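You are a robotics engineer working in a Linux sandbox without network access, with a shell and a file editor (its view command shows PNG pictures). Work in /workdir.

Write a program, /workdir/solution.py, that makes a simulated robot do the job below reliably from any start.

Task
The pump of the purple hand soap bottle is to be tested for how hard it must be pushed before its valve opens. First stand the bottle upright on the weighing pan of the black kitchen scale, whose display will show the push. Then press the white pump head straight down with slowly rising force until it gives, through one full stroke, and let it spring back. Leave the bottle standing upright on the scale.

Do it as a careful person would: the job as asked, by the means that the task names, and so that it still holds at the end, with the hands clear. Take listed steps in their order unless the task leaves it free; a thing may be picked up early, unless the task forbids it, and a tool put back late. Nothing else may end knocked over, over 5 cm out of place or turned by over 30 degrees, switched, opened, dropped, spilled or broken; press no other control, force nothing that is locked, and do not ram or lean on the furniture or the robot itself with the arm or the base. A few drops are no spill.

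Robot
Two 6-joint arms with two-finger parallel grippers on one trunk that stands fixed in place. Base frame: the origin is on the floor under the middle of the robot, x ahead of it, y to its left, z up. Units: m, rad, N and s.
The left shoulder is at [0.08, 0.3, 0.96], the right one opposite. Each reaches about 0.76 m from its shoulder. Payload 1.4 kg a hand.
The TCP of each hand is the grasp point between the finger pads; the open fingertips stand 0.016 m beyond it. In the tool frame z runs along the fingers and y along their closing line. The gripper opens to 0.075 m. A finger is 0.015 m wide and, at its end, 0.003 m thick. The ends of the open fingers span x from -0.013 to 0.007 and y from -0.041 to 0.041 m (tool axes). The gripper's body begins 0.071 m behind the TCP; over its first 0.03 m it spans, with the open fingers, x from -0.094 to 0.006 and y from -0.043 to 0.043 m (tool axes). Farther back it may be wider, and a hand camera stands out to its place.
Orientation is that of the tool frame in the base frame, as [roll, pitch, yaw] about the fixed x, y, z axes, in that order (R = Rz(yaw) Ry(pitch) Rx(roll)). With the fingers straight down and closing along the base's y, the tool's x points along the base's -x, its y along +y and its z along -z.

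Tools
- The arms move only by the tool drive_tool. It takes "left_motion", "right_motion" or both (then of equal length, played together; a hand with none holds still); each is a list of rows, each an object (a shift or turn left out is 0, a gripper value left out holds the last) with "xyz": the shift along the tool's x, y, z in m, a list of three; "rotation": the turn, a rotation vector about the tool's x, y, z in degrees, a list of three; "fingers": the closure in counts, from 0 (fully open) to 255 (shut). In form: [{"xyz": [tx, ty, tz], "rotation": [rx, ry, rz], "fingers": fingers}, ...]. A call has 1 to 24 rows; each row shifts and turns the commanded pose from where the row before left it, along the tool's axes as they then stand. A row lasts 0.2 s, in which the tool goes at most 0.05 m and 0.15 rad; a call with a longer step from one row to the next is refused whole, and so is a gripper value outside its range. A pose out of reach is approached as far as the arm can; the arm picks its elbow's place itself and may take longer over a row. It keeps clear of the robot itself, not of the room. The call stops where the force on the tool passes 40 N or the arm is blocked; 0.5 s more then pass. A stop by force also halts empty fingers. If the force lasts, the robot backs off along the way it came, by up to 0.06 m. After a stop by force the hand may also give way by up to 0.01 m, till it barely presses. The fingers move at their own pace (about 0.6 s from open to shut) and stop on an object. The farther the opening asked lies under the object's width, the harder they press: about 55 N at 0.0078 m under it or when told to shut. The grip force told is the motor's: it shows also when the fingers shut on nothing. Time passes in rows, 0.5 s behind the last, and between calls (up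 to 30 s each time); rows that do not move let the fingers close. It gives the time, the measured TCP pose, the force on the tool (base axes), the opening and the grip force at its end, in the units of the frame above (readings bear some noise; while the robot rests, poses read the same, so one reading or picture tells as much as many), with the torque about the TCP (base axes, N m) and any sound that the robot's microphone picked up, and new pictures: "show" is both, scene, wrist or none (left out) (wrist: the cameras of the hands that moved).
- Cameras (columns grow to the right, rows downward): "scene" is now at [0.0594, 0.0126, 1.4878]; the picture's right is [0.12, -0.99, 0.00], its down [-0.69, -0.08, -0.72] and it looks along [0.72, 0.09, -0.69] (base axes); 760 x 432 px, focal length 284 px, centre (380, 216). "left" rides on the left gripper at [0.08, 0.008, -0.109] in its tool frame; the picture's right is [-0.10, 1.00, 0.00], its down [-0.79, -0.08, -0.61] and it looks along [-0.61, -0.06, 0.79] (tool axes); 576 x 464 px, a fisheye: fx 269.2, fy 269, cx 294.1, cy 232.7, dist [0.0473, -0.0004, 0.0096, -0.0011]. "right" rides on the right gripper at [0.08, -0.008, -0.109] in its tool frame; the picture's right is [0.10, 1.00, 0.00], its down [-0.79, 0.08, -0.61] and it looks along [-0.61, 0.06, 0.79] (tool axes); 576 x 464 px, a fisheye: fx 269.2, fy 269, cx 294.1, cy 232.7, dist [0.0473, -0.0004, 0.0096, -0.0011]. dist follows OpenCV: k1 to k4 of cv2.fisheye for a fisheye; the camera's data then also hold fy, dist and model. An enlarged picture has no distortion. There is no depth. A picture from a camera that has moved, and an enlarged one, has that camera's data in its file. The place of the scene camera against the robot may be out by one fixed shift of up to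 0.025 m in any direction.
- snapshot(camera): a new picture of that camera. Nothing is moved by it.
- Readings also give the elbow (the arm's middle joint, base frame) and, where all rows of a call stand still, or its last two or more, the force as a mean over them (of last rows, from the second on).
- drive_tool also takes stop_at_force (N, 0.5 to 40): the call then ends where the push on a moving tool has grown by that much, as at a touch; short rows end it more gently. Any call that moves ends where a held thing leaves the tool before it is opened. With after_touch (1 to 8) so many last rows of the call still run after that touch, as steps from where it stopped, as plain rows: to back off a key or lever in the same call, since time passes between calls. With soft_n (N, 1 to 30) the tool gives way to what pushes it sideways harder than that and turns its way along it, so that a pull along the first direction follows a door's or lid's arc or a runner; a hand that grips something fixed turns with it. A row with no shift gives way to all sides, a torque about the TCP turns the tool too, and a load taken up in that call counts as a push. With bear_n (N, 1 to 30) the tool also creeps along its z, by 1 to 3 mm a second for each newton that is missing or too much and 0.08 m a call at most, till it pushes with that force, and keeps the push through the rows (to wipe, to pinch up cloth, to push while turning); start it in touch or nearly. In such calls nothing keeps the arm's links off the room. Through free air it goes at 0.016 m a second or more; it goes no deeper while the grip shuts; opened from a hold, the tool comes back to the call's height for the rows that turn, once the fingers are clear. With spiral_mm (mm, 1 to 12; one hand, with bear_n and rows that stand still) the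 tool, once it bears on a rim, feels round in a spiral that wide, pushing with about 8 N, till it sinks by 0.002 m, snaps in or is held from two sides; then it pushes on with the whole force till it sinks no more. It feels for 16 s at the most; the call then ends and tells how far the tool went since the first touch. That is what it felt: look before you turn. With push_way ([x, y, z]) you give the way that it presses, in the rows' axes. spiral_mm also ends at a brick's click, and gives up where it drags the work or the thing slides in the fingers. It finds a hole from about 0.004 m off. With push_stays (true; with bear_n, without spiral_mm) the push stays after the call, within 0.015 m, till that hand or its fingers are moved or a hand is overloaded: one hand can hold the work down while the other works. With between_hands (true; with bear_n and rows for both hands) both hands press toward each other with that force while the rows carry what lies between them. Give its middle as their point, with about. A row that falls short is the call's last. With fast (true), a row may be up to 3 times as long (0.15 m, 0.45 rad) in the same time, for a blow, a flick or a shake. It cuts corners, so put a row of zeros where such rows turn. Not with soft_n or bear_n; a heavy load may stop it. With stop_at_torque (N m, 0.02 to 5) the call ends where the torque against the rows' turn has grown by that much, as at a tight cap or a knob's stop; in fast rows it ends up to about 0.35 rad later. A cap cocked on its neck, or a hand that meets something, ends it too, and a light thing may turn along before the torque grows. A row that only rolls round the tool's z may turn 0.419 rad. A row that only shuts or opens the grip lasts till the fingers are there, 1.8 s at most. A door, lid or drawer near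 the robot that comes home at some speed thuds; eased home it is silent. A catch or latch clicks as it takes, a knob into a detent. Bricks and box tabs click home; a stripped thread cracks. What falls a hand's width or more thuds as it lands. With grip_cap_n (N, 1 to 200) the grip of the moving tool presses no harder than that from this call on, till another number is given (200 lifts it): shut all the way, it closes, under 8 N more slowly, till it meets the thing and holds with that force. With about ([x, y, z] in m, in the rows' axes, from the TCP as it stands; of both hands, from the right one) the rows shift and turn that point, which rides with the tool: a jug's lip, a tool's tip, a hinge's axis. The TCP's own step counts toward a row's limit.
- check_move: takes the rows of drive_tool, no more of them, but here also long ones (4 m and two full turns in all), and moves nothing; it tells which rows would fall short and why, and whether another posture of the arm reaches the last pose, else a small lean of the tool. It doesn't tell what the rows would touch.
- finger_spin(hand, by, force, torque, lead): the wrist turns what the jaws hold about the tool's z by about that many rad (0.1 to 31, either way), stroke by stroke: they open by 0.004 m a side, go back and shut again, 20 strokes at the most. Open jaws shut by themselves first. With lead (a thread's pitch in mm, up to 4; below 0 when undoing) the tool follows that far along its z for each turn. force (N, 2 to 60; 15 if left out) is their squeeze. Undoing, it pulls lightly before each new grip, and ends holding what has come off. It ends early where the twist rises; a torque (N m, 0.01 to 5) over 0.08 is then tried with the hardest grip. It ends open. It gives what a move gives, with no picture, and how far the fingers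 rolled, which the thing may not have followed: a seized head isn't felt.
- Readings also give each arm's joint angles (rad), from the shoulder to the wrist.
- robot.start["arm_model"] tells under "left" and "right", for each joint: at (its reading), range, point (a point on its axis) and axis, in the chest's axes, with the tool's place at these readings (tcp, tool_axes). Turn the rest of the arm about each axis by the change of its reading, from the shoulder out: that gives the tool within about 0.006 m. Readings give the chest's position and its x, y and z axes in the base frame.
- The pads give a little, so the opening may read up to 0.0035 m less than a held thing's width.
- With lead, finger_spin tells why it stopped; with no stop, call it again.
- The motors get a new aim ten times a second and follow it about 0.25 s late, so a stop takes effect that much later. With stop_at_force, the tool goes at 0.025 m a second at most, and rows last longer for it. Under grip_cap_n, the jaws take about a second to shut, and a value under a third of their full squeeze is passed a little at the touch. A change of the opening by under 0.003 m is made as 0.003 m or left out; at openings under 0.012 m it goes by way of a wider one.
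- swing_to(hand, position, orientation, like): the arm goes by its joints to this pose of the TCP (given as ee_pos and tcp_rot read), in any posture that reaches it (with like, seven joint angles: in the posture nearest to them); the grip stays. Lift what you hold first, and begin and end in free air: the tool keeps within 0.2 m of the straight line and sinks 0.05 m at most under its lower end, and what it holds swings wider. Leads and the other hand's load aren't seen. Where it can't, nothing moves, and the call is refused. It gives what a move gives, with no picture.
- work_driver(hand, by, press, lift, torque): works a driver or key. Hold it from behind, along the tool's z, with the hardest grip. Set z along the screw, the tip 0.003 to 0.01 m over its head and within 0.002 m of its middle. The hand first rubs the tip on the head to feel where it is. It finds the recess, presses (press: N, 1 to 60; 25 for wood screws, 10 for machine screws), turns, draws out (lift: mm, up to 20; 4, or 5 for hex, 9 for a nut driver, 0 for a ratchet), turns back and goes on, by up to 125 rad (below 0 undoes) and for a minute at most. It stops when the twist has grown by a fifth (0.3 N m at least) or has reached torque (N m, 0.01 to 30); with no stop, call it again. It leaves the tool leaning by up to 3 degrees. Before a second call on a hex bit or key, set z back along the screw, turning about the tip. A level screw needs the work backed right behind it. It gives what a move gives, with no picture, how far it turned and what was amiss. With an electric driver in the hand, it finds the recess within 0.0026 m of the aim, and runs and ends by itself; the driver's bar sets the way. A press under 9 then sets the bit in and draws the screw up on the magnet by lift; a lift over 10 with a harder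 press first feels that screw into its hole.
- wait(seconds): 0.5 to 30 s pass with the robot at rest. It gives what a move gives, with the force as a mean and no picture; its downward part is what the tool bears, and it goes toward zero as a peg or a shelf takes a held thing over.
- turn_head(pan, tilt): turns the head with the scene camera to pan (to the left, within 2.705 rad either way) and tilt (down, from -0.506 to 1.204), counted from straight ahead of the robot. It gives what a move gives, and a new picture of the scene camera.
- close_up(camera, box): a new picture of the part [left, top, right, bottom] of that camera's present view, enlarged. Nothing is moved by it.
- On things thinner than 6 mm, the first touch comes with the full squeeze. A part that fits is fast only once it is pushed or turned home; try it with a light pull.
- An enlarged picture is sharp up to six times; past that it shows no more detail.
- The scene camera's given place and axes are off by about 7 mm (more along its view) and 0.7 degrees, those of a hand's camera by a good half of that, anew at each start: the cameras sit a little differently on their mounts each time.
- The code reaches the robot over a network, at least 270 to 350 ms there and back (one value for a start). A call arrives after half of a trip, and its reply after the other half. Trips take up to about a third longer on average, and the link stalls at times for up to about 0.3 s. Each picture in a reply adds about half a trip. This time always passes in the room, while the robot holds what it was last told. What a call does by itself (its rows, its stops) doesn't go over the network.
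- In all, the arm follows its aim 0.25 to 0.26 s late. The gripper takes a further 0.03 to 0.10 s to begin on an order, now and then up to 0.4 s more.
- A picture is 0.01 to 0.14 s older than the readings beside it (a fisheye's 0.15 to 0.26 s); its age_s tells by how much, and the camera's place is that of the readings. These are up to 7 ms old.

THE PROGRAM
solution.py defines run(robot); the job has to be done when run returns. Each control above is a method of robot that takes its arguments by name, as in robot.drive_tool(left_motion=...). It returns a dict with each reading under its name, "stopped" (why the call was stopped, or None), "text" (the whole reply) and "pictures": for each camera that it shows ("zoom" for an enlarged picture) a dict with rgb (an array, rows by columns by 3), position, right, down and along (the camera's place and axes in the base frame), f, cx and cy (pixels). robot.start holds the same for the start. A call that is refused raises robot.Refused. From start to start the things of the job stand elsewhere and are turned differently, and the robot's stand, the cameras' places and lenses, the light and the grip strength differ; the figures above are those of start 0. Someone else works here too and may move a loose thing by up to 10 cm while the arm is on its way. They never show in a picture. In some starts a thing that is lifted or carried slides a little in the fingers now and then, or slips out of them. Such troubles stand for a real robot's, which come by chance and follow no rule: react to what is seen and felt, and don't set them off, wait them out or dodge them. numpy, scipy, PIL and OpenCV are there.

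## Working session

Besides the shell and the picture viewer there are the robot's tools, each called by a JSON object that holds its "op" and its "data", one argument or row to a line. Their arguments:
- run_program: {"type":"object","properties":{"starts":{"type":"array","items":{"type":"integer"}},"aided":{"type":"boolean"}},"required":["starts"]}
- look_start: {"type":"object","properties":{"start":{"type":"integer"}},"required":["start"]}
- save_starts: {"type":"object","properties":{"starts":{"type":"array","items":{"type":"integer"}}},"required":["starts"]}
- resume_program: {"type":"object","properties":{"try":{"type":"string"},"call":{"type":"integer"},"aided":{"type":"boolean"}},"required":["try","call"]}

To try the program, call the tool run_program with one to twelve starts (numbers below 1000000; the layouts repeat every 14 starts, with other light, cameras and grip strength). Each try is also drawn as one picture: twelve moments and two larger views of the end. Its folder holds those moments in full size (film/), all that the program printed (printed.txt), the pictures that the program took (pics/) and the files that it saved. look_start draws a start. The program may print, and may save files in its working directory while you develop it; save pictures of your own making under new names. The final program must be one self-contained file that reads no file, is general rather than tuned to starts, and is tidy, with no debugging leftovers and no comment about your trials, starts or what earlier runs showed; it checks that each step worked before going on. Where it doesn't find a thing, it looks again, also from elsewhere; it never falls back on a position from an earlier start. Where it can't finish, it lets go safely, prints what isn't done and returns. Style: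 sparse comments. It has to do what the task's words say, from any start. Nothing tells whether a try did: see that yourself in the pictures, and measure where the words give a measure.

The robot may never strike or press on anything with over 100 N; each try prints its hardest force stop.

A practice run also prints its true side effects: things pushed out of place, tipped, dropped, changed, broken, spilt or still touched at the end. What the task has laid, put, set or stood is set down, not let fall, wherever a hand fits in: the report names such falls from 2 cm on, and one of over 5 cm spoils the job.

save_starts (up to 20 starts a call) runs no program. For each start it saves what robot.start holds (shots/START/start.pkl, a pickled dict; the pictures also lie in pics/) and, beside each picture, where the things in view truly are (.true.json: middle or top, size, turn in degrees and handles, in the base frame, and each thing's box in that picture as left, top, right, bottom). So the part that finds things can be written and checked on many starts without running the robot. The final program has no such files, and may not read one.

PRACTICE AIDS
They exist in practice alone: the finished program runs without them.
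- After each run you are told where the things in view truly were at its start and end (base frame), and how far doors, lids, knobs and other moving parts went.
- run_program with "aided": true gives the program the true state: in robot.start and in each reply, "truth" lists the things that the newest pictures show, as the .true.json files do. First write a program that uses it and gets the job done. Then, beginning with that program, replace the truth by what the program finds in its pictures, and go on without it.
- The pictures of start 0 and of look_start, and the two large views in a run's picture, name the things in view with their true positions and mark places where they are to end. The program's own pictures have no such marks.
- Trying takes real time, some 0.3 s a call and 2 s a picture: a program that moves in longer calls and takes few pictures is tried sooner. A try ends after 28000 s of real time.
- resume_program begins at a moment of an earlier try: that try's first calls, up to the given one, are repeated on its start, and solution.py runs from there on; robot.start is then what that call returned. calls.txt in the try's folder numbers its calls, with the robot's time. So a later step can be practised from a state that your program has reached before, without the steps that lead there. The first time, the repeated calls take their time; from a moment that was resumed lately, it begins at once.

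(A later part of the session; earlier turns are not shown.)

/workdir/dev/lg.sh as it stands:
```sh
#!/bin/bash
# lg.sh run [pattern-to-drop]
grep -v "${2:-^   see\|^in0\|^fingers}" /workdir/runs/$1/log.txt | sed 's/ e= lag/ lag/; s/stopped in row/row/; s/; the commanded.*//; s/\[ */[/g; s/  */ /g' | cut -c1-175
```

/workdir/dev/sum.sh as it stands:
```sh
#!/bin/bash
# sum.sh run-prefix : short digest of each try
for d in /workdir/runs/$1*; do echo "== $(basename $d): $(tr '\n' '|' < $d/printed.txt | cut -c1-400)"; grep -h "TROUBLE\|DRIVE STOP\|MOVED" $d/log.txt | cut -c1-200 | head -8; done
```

{"op": "run_program", "data": {
  "starts": [30],
  "aided": true
}}

```text
start 30: the program ran to its end; ended at 176 s after 130 calls; force stops 0; side effects: none; picture: runs/038_start30/film.png
truly, at the start (base frame, m): hand soap bottle middle [0.43, -0.13, 0.997], turned -90.0 degrees; kitchen scale pan top [0.448, 0.09, 0.932], turned -90.0 degrees; soap pump middle [0.433, -0.138, 1.121], slid to -0.0 (shut 0.0, open 0.013); kitchen scale middle [0.43, 0.09, 0.923], turned -90.0 degrees; disposal switch middle [0.318, -0.42, 0.78], turned to -6.0 degrees (shut -6.0, open 6.0); kitchen scale tare button middle [0.344, 0.035, 0.933], slid to -0.0 (shut 0.0, open 0.002); soap pump collar middle [0.43, -0.13, 1.009], turned -90.0 degrees
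truly, at the end (base frame, m): hand soap bottle middle [0.451, 0.093, 1.015], turned -69.0 degrees; kitchen scale pan top [0.448, 0.09, 0.932], turned -90.0 degrees; soap pump middle [0.456, 0.087, 1.139], slid to -0.0 (shut 0.0, open 0.013); soap pump collar middle [0.451, 0.093, 1.027], turned -69.0 degrees; disposal switch middle [0.318, -0.42, 0.78], turned to -6.0 degrees (shut -6.0, open 6.0); kitchen scale middle [0.43, 0.09, 0.923], turned -90.0 degrees; spray button middle [0.664, -0.633, 1.156], slid to -0.0 (shut 0.0, open 0.003); kitchen scale tare button middle [0.344, 0.035, 0.933], slid to -0.0 (shut 0.0, open 0.002); spray head middle [0.683, -0.644, 1.15], slid to -0.0 (shut 0.0, open 0.07)
truly, parts that move: soap pump slides from 0 (shut) to 13 (open) mm: -0 at the start, -0 to 13 on the way, -0 at the end; disposal switch turns from -6 (shut) to 6 (open) degrees: -6 at the start, -6 to -6 on the way, -6 at the end; kitchen scale tare button slides from 0 (shut) to 2 (open) mm: -0 at the start, -0 to -0 on the way, -0 at the end; spray button slides from 0 (shut) to 3 (open) mm: -0 at the start, -0 to -0 on the way, -0 at the end; spray head slides from 0 (shut) to 70 (open) mm: -0 at the start, -0 to -0 on the way, -0 at the end
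Done
```

{"op": "run_program", "data": {
  "starts": [24,25,26,27,28,29,31],
  "aided": true
}}

```text
start 24: the program ran to its end; ended at 178 s after 129 calls; force stops 0; side effects: none; picture: runs/039_start24/film.png
truly, at the start (base frame, m): hand soap bottle middle [0.6, 0.052, 0.997], turned -90.0 degrees; kitchen scale pan top [0.618, 0.272, 0.932], turned -90.0 degrees; soap pump middle [0.603, 0.044, 1.121], slid to -0.0 (shut 0.0, open 0.013); kitchen scale tare button middle [0.514, 0.217, 0.933], slid to -0.0 (shut 0.0, open 0.002); disposal switch middle [0.318, -0.42, 0.78], turned to -6.0 degrees (shut -6.0, open 6.0); kitchen scale middle [0.6, 0.272, 0.923], turned -90.0 degrees; soap pump collar middle [0.6, 0.052, 1.009], turned -90.0 degrees
truly, at the end (base frame, m): hand soap bottle middle [0.618, 0.269, 1.015], turned -68.0 degrees; kitchen scale pan top [0.618, 0.272, 0.932], turned -90.0 degrees; soap pump middle [0.624, 0.263, 1.139], slid to -0.0 (shut 0.0, open 0.013); soap pump collar middle [0.618, 0.269, 1.027], turned -68.0 degrees; kitchen scale tare button middle [0.514, 0.217, 0.933], slid to -0.0 (shut 0.0, open 0.002); disposal switch middle [0.318, -0.42, 0.78], turned to -6.0 degrees (shut -6.0, open 6.0); kitchen scale middle [0.6, 0.272, 0.923], turned -90.0 degrees; spray button middle [0.664, -0.633, 1.156], slid to -0.0 (shut 0.0, open 0.003)
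truly, parts that move: soap pump slides from 0 (shut) to 13 (open) mm: -0 at the start, -0 to 13 on the way, -0 at the end; kitchen scale tare button slides from 0 (shut) to 2 (open) mm: -0 at the start, -0 to -0 on the way, -0 at the end; disposal switch turns from -6 (shut) to 6 (open) degrees: -6 at the start, -6 to -6 on the way, -6 at the end; spray button slides from 0 (shut) to 3 (open) mm: -0 at the start, -0 to -0 on the way, -0 at the end
Done

start 25: the program ran to its end; ended at 177 s after 132 calls; force stops 0; side effects: none; picture: runs/039_start25/film.png
truly, at the start (base frame, m): hand soap bottle middle [0.542, -0.08, 0.997], turned -90.0 degrees; kitchen scale pan top [0.56, 0.14, 0.932], turned -90.0 degrees; soap pump middle [0.545, -0.088, 1.121], slid to -0.0 (shut 0.0, open 0.013); disposal switch middle [0.368, -0.37, 0.78], turned to -6.0 degrees (shut -6.0, open 6.0); kitchen scale tare button middle [0.456, 0.085, 0.933], slid to -0.0 (shut 0.0, open 0.002); kitchen scale middle [0.542, 0.14, 0.923], turned -90.0 degrees; left base unit door middle [0.384, 0.331, 0.521], turned to 0.0 degrees (shut 0.0, open 108.0); soap pump collar middle [0.542, -0.08, 1.009], turned -90.0 degrees
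truly, at the end (base frame, m): hand soap bottle middle [0.554, 0.137, 1.015], turned -69.0 degrees; kitchen scale pan top [0.56, 0.14, 0.932], turned -90.0 degrees; soap pump middle [0.56, 0.131, 1.139], slid to -0.0 (shut 0.0, open 0.013); soap pump collar middle [0.554, 0.137, 1.027], turned -69.0 degrees; disposal switch middle [0.368, -0.37, 0.78], turned to -6.0 degrees (shut -6.0, open 6.0); kitchen scale tare button middle [0.456, 0.085, 0.933], slid to -0.0 (shut 0.0, open 0.002); kitchen scale middle [0.542, 0.14, 0.923], turned -90.0 degrees
truly, parts that move: soap pump slides from 0 (shut) to 13 (open) mm: -0 at the start, -0 to 13 on the way, -0 at the end; disposal switch turns from -6 (shut) to 6 (open) degrees: -6 at the start, -6 to -6 on the way, -6 at the end; kitchen scale tare button slides from 0 (shut) to 2 (open) mm: -0 at the start, -0 to -0 on the way, -0 at the end; left base unit door turns from 0 (shut) to 108 (open) degrees: 0 at the start, 0 to 0 on the way, 0 at the end
Done

start 26: the program ran to its end; ended at 173 s after 129 calls; force stops 0; side effects: none; picture: runs/039_start26/film.png
truly, at the start (base frame, m): hand soap bottle middle [0.667, -0.18, 0.997], turned -90.0 degrees; kitchen scale pan top [0.685, 0.04, 0.932], turned -90.0 degrees; soap pump middle [0.67, -0.188, 1.121], slid to -0.0 (shut 0.0, open 0.013); disposal switch middle [0.318, -0.47, 0.78], turned to -6.0 degrees (shut -6.0, open 6.0); kitchen scale tare button middle [0.581, -0.015, 0.933], slid to -0.0 (shut 0.0, open 0.002)
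truly, at the end (base frame, m): hand soap bottle middle [0.689, 0.038, 1.015], turned -71.0 degrees; kitchen scale pan top [0.685, 0.04, 0.932], turned -90.0 degrees; soap pump middle [0.694, 0.032, 1.139], slid to -0.0 (shut 0.0, open 0.013); disposal switch middle [0.318, -0.47, 0.78], turned to -6.0 degrees (shut -6.0, open 6.0); spray button middle [0.664, -0.683, 1.156], slid to -0.0 (shut 0.0, open 0.003)
truly, parts that move: soap pump slides from 0 (shut) to 13 (open) mm: -0 at the start, -0 to 13 on the way, -0 at the end; disposal switch turns from -6 (shut) to 6 (open) degrees: -6 at the start, -6 to -6 on the way, -6 at the end; kitchen scale tare button slides from 0 (shut) to 2 (open) mm: -0 at the start, -0 to -0 on the way, -0 at the end; spray button slides from 0 (shut) to 3 (open) mm: -0 at the start, -0 to -0 on the way, -0 at the end
Done

start 27: the program ran to its end; ended at 211 s after 143 calls; force stops 0; side effects: none; picture: runs/039_start27/film.png
truly, at the start (base frame, m): hand soap bottle middle [0.667, -0.18, 0.997], turned -90.0 degrees; kitchen scale pan top [0.685, 0.04, 0.932], turned -90.0 degrees; soap pump middle [0.67, -0.188, 1.121], slid to -0.0 (shut 0.0, open 0.013); disposal switch middle [0.318, -0.47, 0.78], turned to -6.0 degrees (shut -6.0, open 6.0); kitchen scale tare button middle [0.581, -0.015, 0.933], slid to -0.0 (shut 0.0, open 0.002)
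truly, at the end (base frame, m): hand soap bottle middle [0.692, 0.038, 1.015], turned -73.0 degrees; kitchen scale pan top [0.685, 0.04, 0.932], turned -90.0 degrees; soap pump middle [0.697, 0.031, 1.139], slid to -0.0 (shut 0.0, open 0.013); disposal switch middle [0.318, -0.47, 0.78], turned to -6.0 degrees (shut -6.0, open 6.0); spray button middle [0.664, -0.683, 1.156], slid to -0.0 (shut 0.0, open 0.003)
truly, parts that move: soap pump slides from 0 (shut) to 13 (open) mm: -0 at the start, -0 to 13 on the way, -0 at the end; disposal switch turns from -6 (shut) to 6 (open) degrees: -6 at the start, -6 to -6 on the way, -6 at the end; kitchen scale tare button slides from 0 (shut) to 2 (open) mm: -0 at the start, -0 to -0 on the way, -0 at the end; spray button slides from 0 (shut) to 3 (open) mm: -0 at the start, -0 to -0 on the way, -0 at the end
Trouble: the bottle has been moved
Done

start 28: the program ran to its end; ended at 177 s after 133 calls; force stops 0; side effects: none; picture: runs/039_start28/film.png
truly, at the start (base frame, m): hand soap bottle middle [0.6, -0.145, 0.997], turned -90.0 degrees; kitchen scale pan top [0.618, 0.075, 0.932], turned -90.0 degrees; soap pump middle [0.603, -0.153, 1.121], slid to -0.0 (shut 0.0, open 0.013); disposal switch middle [0.318, -0.32, 0.78], turned to -6.0 degrees (shut -6.0, open 6.0); kitchen scale tare button middle [0.514, 0.02, 0.933], slid to -0.0 (shut 0.0, open 0.002); kitchen scale middle [0.6, 0.075, 0.923], turned -90.0 degrees; spray button middle [0.664, -0.533, 1.156], slid to -0.0 (shut 0.0, open 0.003)
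truly, at the end (base frame, m): hand soap bottle middle [0.619, 0.077, 1.015], turned -71.0 degrees; kitchen scale pan top [0.618, 0.075, 0.932], turned -90.0 degrees; soap pump middle [0.624, 0.071, 1.139], slid to -0.0 (shut 0.0, open 0.013); disposal switch middle [0.318, -0.32, 0.78], turned to -6.0 degrees (shut -6.0, open 6.0); spray button middle [0.664, -0.533, 1.156], slid to -0.0 (shut 0.0, open 0.003); spray head middle [0.683, -0.544, 1.15], slid to -0.0 (shut 0.0, open 0.07)
truly, parts that move: soap pump slides from 0 (shut) to 13 (open) mm: -0 at the start, -0 to 13 on the way, -0 at the end; disposal switch turns from -6 (shut) to 6 (open) degrees: -6 at the start, -6 to -6 on the way, -6 at the end; kitchen scale tare button slides from 0 (shut) to 2 (open) mm: -0 at the start, -0 to -0 on the way, -0 at the end; spray button slides from 0 (shut) to 3 (open) mm: -0 at the start, -0 to -0 on the way, -0 at the end; spray head slides from 0 (shut) to 70 (open) mm: -0 at the start, -0 to -0 on the way, -0 at the end
Done

start 29: the program ran to its end; ended at 233 s after 169 calls; force stops 0; side effects: none; picture: runs/039_start29/film.png
truly, at the start (base frame, m): hand soap bottle middle [0.712, -0.08, 0.997], turned -90.0 degrees; kitchen scale pan top [0.73, 0.14, 0.932], turned -90.0 degrees; soap pump middle [0.715, -0.088, 1.121], slid to -0.0 (shut 0.0, open 0.013); disposal switch middle [0.368, -0.37, 0.78], turned to -6.0 degrees (shut -6.0, open 6.0); left base unit door middle [0.384, 0.331, 0.521], turned to 0.0 degrees (shut 0.0, open 108.0); kitchen scale tare button middle [0.626, 0.085, 0.933], slid to -0.0 (shut 0.0, open 0.002)
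truly, at the end (base frame, m): hand soap bottle middle [0.731, 0.138, 1.015], turned -65.0 degrees; kitchen scale pan top [0.73, 0.14, 0.932], turned -90.0 degrees; soap pump middle [0.737, 0.132, 1.139], slid to -0.0 (shut 0.0, open 0.013); disposal switch middle [0.368, -0.37, 0.78], turned to -6.0 degrees (shut -6.0, open 6.0)
truly, parts that move: soap pump slides from 0 (shut) to 13 (open) mm: -0 at the start, -0 to 13 on the way, -0 at the end; disposal switch turns from -6 (shut) to 6 (open) degrees: -6 at the start, -6 to -6 on the way, -6 at the end; left base unit door turns from 0 (shut) to 108 (open) degrees: 0 at the start, 0 to 0 on the way, 0 at the end; kitchen scale tare button slides from 0 (shut) to 2 (open) mm: -0 at the start, -0 to -0 on the way, -0 at the end
Done

start 31: the program ran to its end; ended at 171 s after 130 calls; force stops 0; side effects: none; picture: runs/039_start31/film.png
truly, at the start (base frame, m): hand soap bottle middle [0.6, 0.13, 0.997], turned -90.0 degrees; kitchen scale pan top [0.618, 0.35, 0.932], turned -90.0 degrees; soap pump middle [0.603, 0.122, 1.121], slid to -0.0 (shut 0.0, open 0.013); kitchen scale tare button middle [0.514, 0.295, 0.933], slid to -0.0 (shut 0.0, open 0.002); disposal switch middle [0.318, -0.32, 0.78], turned to -6.0 degrees (shut -6.0, open 6.0); kitchen scale middle [0.6, 0.35, 0.923], turned -90.0 degrees; soap pump collar middle [0.6, 0.13, 1.009], turned -90.0 degrees
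truly, at the end (base frame, m): hand soap bottle middle [0.617, 0.345, 1.015], turned -68.0 degrees; kitchen scale pan top [0.618, 0.35, 0.932], turned -90.0 degrees; soap pump middle [0.622, 0.339, 1.139], slid to -0.0 (shut 0.0, open 0.013); kitchen scale tare button middle [0.514, 0.295, 0.933], slid to -0.0 (shut 0.0, open 0.002); soap pump collar middle [0.617, 0.345, 1.027], turned -68.0 degrees; disposal switch middle [0.318, -0.32, 0.78], turned to -6.0 degrees (shut -6.0, open 6.0); spray button middle [0.664, -0.533, 1.156], slid to -0.0 (shut 0.0, open 0.003); kitchen scale middle [0.6, 0.35, 0.923], turned -90.0 degrees; spray head middle [0.683, -0.544, 1.15], slid to -0.0 (shut 0.0, open 0.07)
truly, parts that move: soap pump slides from 0 (shut) to 13 (open) mm: -0 at the start, -0 to 13 on the way, -0 at the end; kitchen scale tare button slides from 0 (shut) to 2 (open) mm: -0 at the start, -0 to -0 on the way, -0 at the end; disposal switch turns from -6 (shut) to 6 (open) degrees: -6 at the start, -6 to -6 on the way, -6 at the end; spray head slides from 0 (shut) to 70 (open) mm: -0 at the start, -0 to -0 on the way, -0 at the end; spray button slides from 0 (shut) to 3 (open) mm: -0 at the start, -0 to -0 on the way, -0 at the end
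Done
```

```bash
cd /workdir; dev/sum.sh 039
```

```text
== 039_start24: Done|
== 039_start25: Done|
== 039_start26: Done|
== 039_start27: Trouble: the bottle has been moved|Done|
TROUBLE the bottle has been moved
== 039_start28: Done|
== 039_start29: Done|
== 039_start31: Done|
```

```bash
cd /workdir; dev/lg.sh 039_start27 "^   stroke\|^press\|^step\|^unload" | cut -c1-190 | head -70
```

```text
scale [0.6774 0.0331 0.9341] -0.5 0.91
bottle [0.6568 -0.1898 0.9161] [-21. -223. -18.] 4 0.67
fingers right [-0.0014 -0.0033 -0.004 ] 0.85
near r t=20.6 p=[0.4596 -0.2276 1.0701] lag=2 pitch=0.7 L=0.0 Fz=0.3 w=0.0751 | ([0.667, -0.18, 0.997], -90.0, 0) -0.0 
track [-0.2 0.1 0. ] 0.91
bottle [0.6568 -0.1898 0.9161] [-20. -223. -18.] 5 0.64
 see [([19.1, 15.3, 19.3], 0.49)] [4.2 -2.8]
 see [([19.1, 15.3, 19.3], 0.49), ([20.1, 15.5, 19.6], 0.47)] [4.2 -2.8]
in0.1 r t=27.4 p=[0.5753 -0.1934 1.1085] lag=4 pitch=3.2 L=0.0 Fz=-1.5 w=0.0751 | ([0.667, -0.18, 0.997], -90.0, 0) -0.0 
 see [([-3.8, -3.5, -14.8], 0.73), ([-13.4, -2.9, -7.2], 0.21)] [-7.2 -1. ]
open r t=29.6 p=[0.5753 -0.1933 1.1087] lag=4 pitch=3.2 L=0.0 Fz=-0.5 w=0.0751 | ([0.667, -0.18, 0.997], -90.0, 0) -0.0 
TROUBLE the bottle has been moved
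scale [0.6777 0.0331 0.9338] -0.5 0.91
bottle [0.6572 -0.19 0.9158] [-20. -223. -18.] 5 0.65
near r t=45.0 p=[0.4794 -0.214 1.1086] lag=5 pitch=-3.7 L=0.0 Fz=-0.7 w=0.0751 | ([0.667, -0.18, 0.997], -90.0, 0) -0.0 
track [-0.2 0.1 0. ] 0.92
bottle [0.6575 -0.1899 0.9158] [-20. -223. -18.] 4 0.65
 see [([-7.9, -1.7, -29.3], 0.63)] [-0.4 -0.1]
in0.1 r t=53.9 p=[0.5678 -0.1946 1.0754] lag=10 pitch=-3.9 L=0.0 Fz=-1.9 w=0.0751 | ([0.667, -0.18, 0.997], -90.0, 0) -0.0 
 see [([0.8, -2.1, 4.7], 0.84), ([15.5, 2.4, 12.0], 0.34)] [0.9 0.2]
in0.05 r t=58.2 p=[0.6179 -0.186 1.0832] lag=4 pitch=-3.1 L=0.0 Fz=-0.2 w=0.0751 | ([0.667, -0.18, 0.997], -90.0, 0) -0.0 
 see [([-0.6, -0.7, 0.5], 0.86), ([-0.6, -0.7, 0.5], 0.87)] [0.1 0.1]
in0.025 r t=60.8 p=[0.6409 -0.1835 1.0848] lag=6 pitch=-2.7 L=0.0 Fz=-0.5 w=0.0751 | ([0.667, -0.18, 0.997], -90.0, 0) -0.0 
 see [([0.3, -3.4, -0.0], 0.86), ([13.0, 1.3, 9.8], 0.37)] [0.1 -0. ]
in0.0 r t=63.4 p=[0.6659 -0.1815 1.0841] lag=6 pitch=-2.8 L=0.0 Fz=-1.2 w=0.0751 | ([0.667, -0.18, 0.997], -90.0, 0) -0.0 
 see [([-0.2, -1.1, 0.6], 0.88), ([-0.2, -1.1, 0.7], 0.88)] [0.2 0.1]
grip r t=68.3 p=[0.6681 -0.1815 1.0824] e=[2. 0.7 -1.8] lag=5 pitch=-2.9 L=0.0 Fz=-0.1 w=0.0327 | ([0.667, -0.18, 0.997], -90.0, 0) -0.0 
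 held [-0.9 -0. -2.9] 0.7 [-2.3 -0.3]
bias [0.0077 0.0083 0.0085] [3.5 -2. -0.2]
track [-0.1 -0. 0. ] 0.92
 held [-0.8 0.7 -3.2] 0.6 [-2.7 -0.3]
 held [-0.3 0.5 -3.2] 0.61 [-2.7 -0.3]
track [0.5 -0.1 -0. ] 0.77
open r t=96.2 p=[0.6855 0.0416 1.1049] lag=1 pitch=-4.9 L=0.0 Fz=1.4 w=0.0751 | ([0.692, 0.038, 1.015], -73.0, 0) -0.0 
scale [0.6786 0.0333 0.9328] -0.3 0.84
bottle [0.689 0.0295 0.9328] [10. -4. -0.] 25 0.57
fingers left [-0.0023 -0.0008 0.0097] 0.72
near l t=114.7 p=[0.5061 0.1071 1.0909] lag=4 pitch=0.2 L=0.0 Fz=-0.3 w=0.0751 | ([0.692, 0.038, 1.015], -73.0, 0) -0.0 
track [-0.1 -0.2 0. ] 0.71
bottle [0.6887 0.0295 0.9328] [10. -4. -0.] 25 0.56
 see [([5.4, 11.5, 5.2], 0.74)] [-0.1 1.4]
ov0.02 l t=122.6 p=[0.5921 0.084 1.1776] lag=4 pitch=2.2 L=0.0 Fz=-3.6 w=0.0 | ([0.692, 0.038, 1.015], -73.0, 0) -0.0 
 see [([1.1, 1.5, 0.9], 0.64), ([1.0, 1.6, 0.9], 0.66)] [0.8 -0.6]
ov0.02 l t=125.6 p=[0.6413 0.064 1.1821] lag=5 pitch=3.1 L=0.0 Fz=-5.4 w=0.0 | ([0.692, 0.038, 1.015], -73.0, 0) -0.0 
 see [([0.1, -2.3, -0.2], 0.65), ([0.1, -2.3, -0.2], 0.63)] [0.1 -0.1]
ov0.016 l t=128.4 p=[0.6693 0.0496 1.1769] lag=5 pitch=3.2 L=0.0 Fz=-6.9 w=0.0 | ([0.692, 0.038, 1.015], -73.0, 0) -0.0 
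 see [([-2.2, -4.8, -0.6], 0.68), ([0.6, -0.7, -0.9], 0.2)] [-0.9 0.3]
ov0.01 l t=130.9 p=[0.6846 0.0388 1.1702] lag=6 pitch=2.7 L=0.0 Fz=-5.7 w=0.0 | ([0.692, 0.038, 1.015], -73.0, 0) -0.0 
 see [([-0.4, -0.7, 0.1], 0.68), ([-0.4, -0.7, 0.1], 0.7)] [-0.2 0.1]
ov0.005 l t=135.8 p=[0.6852 0.0368 1.1641] lag=12 pitch=2.4 L=0.0 Fz=-4.1 w=0.0 | ([0.692, 0.038, 1.015], -73.0, 0) -0.0 
 see [([0.1, 0.1, 1.3], 0.7), ([-0.2, 0.3, 1.2], 0.75)] [-0.2 0.2]
poised l t=142.2 p=[0.685 0.0391 1.1641] lag=5 pitch=2.1 L=0.0 Fz=-0.2 w=0.0 | ([0.692, 0.038, 1.015], -73.0, 0) -0.0 
full l t=184.0 p=[0.6865 0.0368 1.1362] lag=184 pitch=5.9 L=-15.5 Fz=12.3 w=0.0 | ([0.692, 0.038, 1.015], -73.0, 0) 0.013 
eased l t=193.1 p=[0.688 0.0384 1.1588] lag=2 pitch=2.0 L=0.0 Fz=-1.0 w=0.0 | ([0.692, 0.038, 1.015], -73.0, 0) -0.0 
off l t=196.1 p=[0.6461 0.0541 1.1844] lag=8 pitch=2.0 L=0.0 Fz=3.1 w=0.0 | ([0.692, 0.038, 1.015], -73.0, 0) -0.0 
 see [([1.1, 3.2, -0.3], 0.67), ([1.6, 1.9, -0.5], 0.33)] [0.9 -0.4]
scale [0.6787 0.0333 0.9325] -0.4 0.83
bottle [0.6883 0.0294 0.9325] [10. -4. -0.] 23 0.57
```

View /workdir/runs/039_start27/film.png

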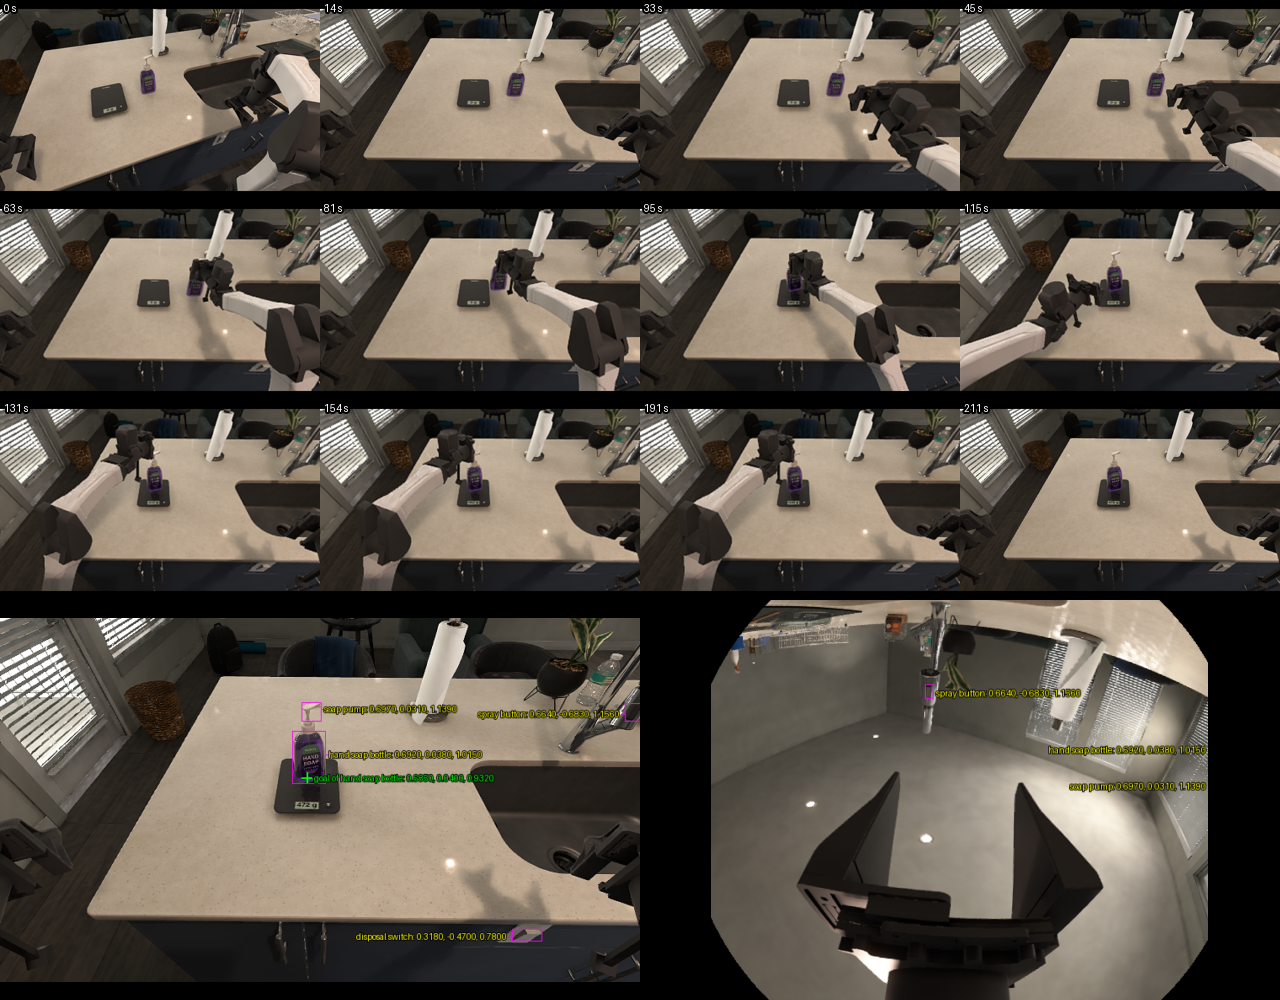

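```bash
cd /workdir; ls; ls dev dev/parts; cat dev/build.sh; wc -l dev/parts/*; cat dev/parts/a_head.py dev/parts/b_vision.py
```

```text
dev
pics
runs
shots
solution.py
start0
dev:
base.py
build.sh
cal.py
dbg.py
dbg2.py
ds.py
e1.py
e10.py
e11.py
e12.py
e13.py
e2.py
e3.py
e4.py
e5.py
e6.py
e7.py
e8.py
e9.py
fits.pkl
k1.py
k2.py
kin.py
lg.sh
m.png
m2.png
mk.sh
mont.py
o_far.png
o_lz.png
o_mid.png
o_near.png
o_pump.png
o_wz.png
old
ov.py
p.py
parts
rs.py
s0.png
s1.png
s2.png
scales.pkl
sheet.py
sum.sh
v1.py
v2.py
v3.py
v4.py
v5.py
v6.py
v7.py
vlib.py
w1.py
w2.py
w3.py
w4.py
w5.py
w6.py
w7.py

dev/parts:
a_head.py
b_scene.py
b_vision.py
c_arm.py
d_hand.py
e_job.py
#!/bin/bash
cd /workdir; P="dev/parts/a_head.py dev/parts/b_vision.py dev/parts/b_scene.py dev/parts/c_arm.py dev/parts/d_hand.py dev/parts/e_job.py"
if [ "$1" = final ]; then cat $P | grep -v '#DBG' > solution.py; else cat $P dev/dbg2.py "$@" > solution.py; fi
python3 -m py_compile solution.py; rm -rf __pycache__
   49 dev/parts/a_head.py
   64 dev/parts/b_scene.py
  244 dev/parts/b_vision.py
  183 dev/parts/c_arm.py
  221 dev/parts/d_hand.py
  204 dev/parts/e_job.py
  965 total
"""Stand the soap bottle on the kitchen scale, then press its pump through one slow stroke."""
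from contextlib import suppress

import cv2
import numpy as np
from scipy.spatial.transform import Rotation

UP = np.array([0.0, 0.0, 1.0])
WORKTOP = 0.92      # where the search for the scale begins
PAN = 0.018         # the pan over the worktop
COLLAR = 0.159      # the middle of the pump's collar over the bottle's foot
HEAD = 0.055        # the top of the pump head over the middle of the collar
STROKE = 0.013
TIP = 0.009         # the pressing tool's point short of the pump's axis
WEIGHT = 4.6
GRIP = 45.0
HARDEST = 22.0
CLEARANCE = 0.018   # the carried bottle's foot over what lies under it
STEP = 0.03
ROUNDS = 24


class Trouble(Exception):
    """A step that could not be done."""


def unit(v):
    return v / np.maximum(np.linalg.norm(v, axis=-1, keepdims=True), 1e-12)


def turn(rotvec):
    return Rotation.from_rotvec(rotvec).as_matrix()


def rotvec(matrix):
    return Rotation.from_matrix(matrix).as_rotvec()


def heading(v):
    return np.arctan2(v[1], v[0])


def facing(yaw, pitch=0.0):
    """Tool axes with the fingers toward yaw, closing level, dipped by pitch."""
    z = np.array([np.cos(yaw) * np.cos(pitch), np.sin(yaw) * np.cos(pitch), -np.sin(pitch)])
    y = np.array([-np.sin(yaw), np.cos(yaw), 0.0])
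    return np.c_[np.cross(y, z), y, z]


class View:
    """A picture with the place and the lens of its camera."""

    def __init__(self, rgb, origin, axes, focal, centre, dist=None):
        self.rgb, self.origin, self.axes = rgb, np.array(origin), np.array(axes)
        self.focal, self.centre, self.dist = np.array(focal), np.array(centre), dist

    @classmethod
    def of(cls, picture):
        return cls(picture["rgb"], picture["position"], [picture[k] for k in ("right", "down", "along")],
                   (picture["f"], picture.get("fy", picture["f"])), (picture["cx"], picture["cy"]),
                   picture["dist"] if picture.get("model") == "fisheye" else None)

    def bent(self, angle):
        return angle * np.polyval(np.r_[self.dist[::-1], 1.0], angle ** 2)

    def project(self, points):
        d = (points - self.origin) @ self.axes.T
        if self.dist is None:
            return self.centre + self.focal * d[..., :2] / np.maximum(d[..., 2:], 1e-4)
        angle = np.arctan2(np.linalg.norm(d[..., :2], axis=-1, keepdims=True), d[..., 2:])
        return self.centre + self.focal * unit(d[..., :2]) * self.bent(angle)

    def rays(self, pixels):
        d = (pixels - self.centre) / self.focal
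        if self.dist is None:
            return unit(np.concatenate([d, np.ones_like(d[..., :1])], -1)) @ self.axes
        angles = np.linspace(0, 1.6, 200)
        angle = np.interp(np.linalg.norm(d, axis=-1, keepdims=True), self.bent(angles), angles)
        return np.concatenate([unit(d) * np.sin(angle), np.cos(angle)], -1) @ self.axes

    def on_level(self, pixels, height):
        rays = self.rays(pixels)
        return self.origin + rays * (height - self.origin[2]) / rays[..., 2:]

    def pixel_size(self, point):
        return np.linalg.norm(point - self.origin) / self.focal[0]

    def resampled(self, point, half, step, axes=None):
        """The surroundings of a point as an upright camera sees them, in pixels of that size."""
        if axes is None:
            along = unit(point - self.origin)
            right = unit(np.cross(along, UP))
            axes = np.array([right, np.cross(along, right), along])
        d, count = axes @ (point - self.origin), int(half / step)
        new = View(None, self.origin, axes, (d[2] / step,) * 2, count - d[:2] / step)
        grid = np.dstack(np.meshgrid(*[np.arange(2.0 * count + 1)] * 2))
        source = self.project(self.origin + new.rays(grid)).astype(np.float32)
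        shrink = np.linalg.norm(source[count, count + 1] - source[count, count])
        rgb = cv2.GaussianBlur(self.rgb.astype(np.float32), (0, 0), max(0.45 * shrink, 0.3))
        new.rgb = cv2.remap(rgb, source, None, cv2.INTER_LINEAR, borderValue=(np.nan,) * 3)
        return new

    def edges(self, blur):
        """Gradients of brightness and hue in units of their noise: rows, columns, channel, direction."""
        red, green, blue = np.moveaxis(np.log(self.rgb + 12.0), 2, 0)
        bands = cv2.GaussianBlur(np.dstack([red + green + blue, red - green, blue - green]), (0, 0), blur)
        grad = np.stack(np.gradient(bands, axis=(1, 0)), -1)
        noise = np.nanpercentile(np.linalg.norm(grad, axis=-1), 35, axis=(0, 1))
        return np.nan_to_num(grad / (noise[:, None] + 1e-4)).astype(np.float32)


def sample(image, pixels):
    image = image.reshape(*image.shape[:2], -1)
    return np.stack([cv2.remap(np.ascontiguousarray(image[..., k]), pixels.astype(np.float32), None, cv2.INTER_LINEAR)
                     for k in range(image.shape[2])], -1)


def orientations(view, blur=1.0):
    """For each pixel, the doubled angle of its edge, as long as the edge is clear."""
    gx, gy = np.moveaxis(view.edges(0.8), -1, 0)
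    field = np.dstack([(gx * gx - gy * gy).sum(2), 2 * (gx * gy).sum(2)])
    return cv2.GaussianBlur(field / ((gx * gx + gy * gy).sum(2)[..., None] + 30.0), (0, 0), blur)


def doubled(normals):
    return np.stack([normals[..., 0] ** 2 - normals[..., 1] ** 2, 2 * normals[..., 0] * normals[..., 1]], -1)


def drum(radius, low, high):
    angles = np.arange(24) * np.pi / 12
    return np.array([[radius * np.cos(a), radius * np.sin(a), z] for z in (low, high) for a in angles])


class Pose:
    """Where a thing stands, and how well its outline agrees with a picture."""

    def __init__(self, pos, rot, stroke=0.0, score=0.0):
        self.pos, self.rot, self.stroke, self.score = pos, rot, stroke, score

    def stepped(self, step):
        return Pose(self.pos + step[:3], turn(step[3:6]) @ self.rot, self.stroke + step[6])

    def carry(self, points):
        """Model points (x, y, z, share of the stroke) in the base frame."""
        return self.pos + (points[..., :3] - self.stroke * points[..., 3:4] * UP) @ self.rot.T


class Shape:
    """A thing made of convex parts, to be found by its outline and by the near half of rims seen from below."""

    def __init__(self, fixed, sliding=(), rims=(), spacing=0.001, floor=-np.inf):
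        self.parts = [np.c_[part, np.full(len(part), share)]
                      for share, parts in ((0, fixed), (1, sliding), (0, rims)) for part in parts]
        self.solid, self.spacing, self.floor = len(fixed) + len(sliding), spacing, floor

    def outline(self, view, pose):
        """Points of the outline in the model, with their pixels and outward normals."""
        hulls = []
        for part in self.parts:
            pixels = view.project(pose.carry(part))
            order = cv2.convexHull(pixels.astype(np.float32), returnPoints=False)[:, 0]
            order = np.r_[order, order[0]]
            sides = np.diff(pixels[order], axis=0)
            hulls.append((part[order], pixels[order], unit(sides[:, ::-1] * [1, -1]), np.linalg.norm(sides, axis=1)))
        found = []
        for own, (corners, pixels, normals, lengths) in enumerate(hulls):
            ends = np.r_[0, np.cumsum(lengths)]
            marks = np.arange(0.5, ends[-1], self.spacing / view.pixel_size(pose.pos))
            points = np.array([np.interp(marks, ends, column) for column in corners.T]).T
            seen = view.project(pose.carry(points))
            outward = normals[np.searchsorted(ends, marks) - 1]
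            free = points[:, 2] > self.floor
            for other, (_, border, across, _) in enumerate(hulls[:self.solid]):
                if other != own:
                    free &= (seen @ across.T - (border[:-1] * across).sum(1)).max(1) > 0.3
            if own >= self.solid:
                free = outward[:, 1] < 0
            found.append((points[free], seen[free], outward[free]))
        return [np.concatenate(column) for column in zip(*found)]

    def agreement(self, view, field, pose):
        _, pixels, normals = self.outline(view, pose)
        return float((sample(field, pixels[None])[0] * doubled(normals)).sum(1).mean())

    def search(self, view, field, pose):
        """Slides the outline over the picture and gives the best place."""
        _, pixels, normals = self.outline(view, pose)
        corner = np.floor(pixels.min(0))
        cols, rows = np.round(pixels - corner).astype(int).T
        template = np.zeros((rows.max() + 1, cols.max() + 1, 2), np.float32)
        np.add.at(template, (rows, cols), doubled(normals) / len(normals))
        _, score, _, at = cv2.minMaxLoc(cv2.matchTemplate(field, template, cv2.TM_CCORR))
        shift = (at - corner) * ((pose.pos - view.origin) @ view.axes[2]) / view.focal
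        return Pose(pose.pos + shift @ view.axes[:2], pose.rot, pose.stroke, score)

    def refine(self, view, grad, pose, slack, reaches=(6, 4, 3, 2, 2)):
        """Draws the outline onto the nearest edges; slack is how far each unknown may give."""
        total = np.zeros(7)
        for reach in reaches:
            points, pixels, normals = self.outline(view, pose)
            offsets = np.arange(-reach - 1, reach + 1.01, 0.25)
            lines = pixels[:, None] + offsets[:, None] * normals[:, None]
            across = sample(grad, lines).reshape(len(points), -1, 3, 2) @ normals[:, None, :, None]
            strength = np.linalg.norm(across[..., 0], axis=-1)
            peaks = (strength >= np.roll(strength, 1, 1)) & (strength > np.roll(strength, -1, 1))
            peaks[:, [0, -1]] = False
            best = (peaks * np.sqrt(strength) * np.exp(-(offsets / reach) ** 2)).argmax(1)
            power = (peaks * strength)[np.arange(len(best)), best] ** 2
            miss, clear = offsets[best], power / (power + 16.0)
            jac = np.array([((view.project(pose.stepped(1e-5 * e).carry(points)) - pixels) * normals).sum(1) / 1e-5
                            for e in np.eye(7)]).T
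            step = np.zeros(7)
            for _ in range(5):
                weight = 0.3 * clear / (1 + ((miss - jac @ step) / (0.3 * reach)) ** 2)
                step = np.linalg.solve(jac.T @ (weight[:, None] * jac) + np.diag(slack ** -2.0),
                                       jac.T @ (weight * miss) - total / slack ** 2)
            pose, total = pose.stepped(step), total + step
        pose.score = float((clear * np.exp(-(miss - jac @ step) ** 2)).mean())
        return pose


def pump_shapes():
    """The pump about the middle of its collar, nozzle along x: its round parts, these from below, and all of it."""
    neck = [np.r_[drum(0.0175, -0.010, 0.009), drum(0.0168, 0.009, 0.0098)],
            np.r_[drum(0.0105, 0.009, 0.016), drum(0.0098, 0.016, 0.0168)],
            drum(0.0065, 0.016, 0.0207), drum(0.0039, 0.020, 0.0386)]
    socket = drum(0.0053, 0.0386, 0.0496)
    ball = 0.0032 * unit(np.mgrid[-1:2, -1:2, -1:2].reshape(3, -1).T)
    head = np.concatenate([ball + [x, side * y, 0.0518] for side in (1, -1)
                           for x, y in ((-0.0086, 0.0059), (0.0033, 0.0067), (0.0332, 0.0009))])
    tube = np.r_[drum(0.0022, 0, 0)[:, ::-1] + [0, 0, 0.0464], drum(0.0022, 0, 0)[:, ::-1] + [0.0354, 0, 0.0472]]
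    spout = np.r_[drum(0.0026, 0, 0) + [0.0348, 0, 0.0431], drum(0.0026, 0, 0) + [0.0328, 0, 0.0472]]
    rims = [drum(0.0175, -0.0096, -0.0096), drum(0.0145, -0.010, -0.010)]
    return [Shape(neck, *parts, floor=-0.0099) for parts in ([[socket]], [[socket], rims], [[socket, head, tube, spout]])]


def finger_shape(opening):
    """The ends of the fingers in the tool frame."""
    parts = []
    for side in (1, -1):
        cuts = [np.array([[0.007, inner, z], [0.007, outer, z], [back, inner, z]]) + [0, opening / 2, 0]
                for z, inner, outer, back in ((0.016, 0, 0.0008, -0.0071), (-0.0126, 0, 0.006, -0.0282),
                                              (-0.030, 0.001, 0.0132, -0.0425))]
        parts += [np.r_[cuts[k], cuts[k + 1]] * [1, side, 1] for k in (0, 1)]
    return Shape(parts, floor=-0.025)


NECK, HELD_NECK, PUMP = pump_shapes()


def best(poses):
    return max(poses, key=lambda pose: pose.score)


def fit_pump(view, pose, stroke_slack=1e-6):
    """Refines a pose that is right to a millimetre or two."""
    close = view.resampled(pose.pos + 0.02 * pose.rot[:, 2], 0.06, 0.0003)
    slack = np.array([0.02, 0.02, 0.02, 0.06, 0.06, 0.2, stroke_slack])
    return PUMP.refine(close, close.edges(1.1), pose, slack, (8, 6, 4, 3, 2, 2))


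def search_pump(view, guess, half, steps=4):
    """Looks for the upright pump within half of a guess, at several ranges and leans."""
    wide = view.resampled(guess + 0.02 * UP, half + 0.045, 0.0007)
    field = orientations(wide)
    pose = best(NECK.search(wide, field, Pose(view.origin + (guess - view.origin) * scale, turn(wide.axes[2] * lean)))
                for scale in np.exp(0.06 * np.arange(-steps, steps + 1)) for lean in 0.07 * np.arange(1 - steps, steps))
    close = view.resampled(pose.pos + 0.02 * UP, 0.06, 0.00035)
    pose = NECK.refine(close, close.edges(1.0), pose, np.array([0.02, 0.02, 0.02, 0.08, 0.08, 0.01, 1e-6]))
    field = orientations(close, 2.0)
    turned = [Pose(pose.pos, pose.rot @ turn(UP * angle)) for angle in np.arange(0, 2 * np.pi, 0.14)]
    return fit_pump(view, max(turned, key=lambda pose: PUMP.agreement(close, field, pose)))


def search_held(view, guess, hinge):
    """The pump's round parts between the fingers, swung about their closing line."""
    wide, close = view.resampled(guess + 0.01 * UP, 0.06, 0.0005), view.resampled(guess + 0.01 * UP, 0.07, 0.0003)
    field, grad = orientations(wide), close.edges(1.1)
    slack = np.array([0.02, 0.02, 0.02, 0.1, 0.1, 0.01, 1e-6])
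    found = [HELD_NECK.search(wide, field, Pose(view.origin + (guess - view.origin) * scale, turn(hinge * lean)))
             for scale in np.exp(0.04 * np.arange(-4, 4)) for lean in 0.06 * np.arange(-5, 6)]
    return best(HELD_NECK.refine(close, grad, pose, slack) for pose in sorted(found, key=lambda pose: pose.score)[-12:])


def search_fingers(view, opening):
    """Where a view, given in the tool frame, shows the tool's own origin."""
    shape = finger_shape(opening)
    close = view.resampled(np.array([0, 0, -0.005]), 0.085, 0.0005, view.axes)
    field = orientations(close, 1.5)
    pose = best(shape.search(close, field, Pose(view.origin * share, np.eye(3))) for share in 0.015 * np.arange(-6, 7))
    return shape.refine(close, close.edges(1.0), pose, np.array([0.005, 0.005, 0.005, 1e-6, 1e-6, 1e-6, 1e-6]))
```

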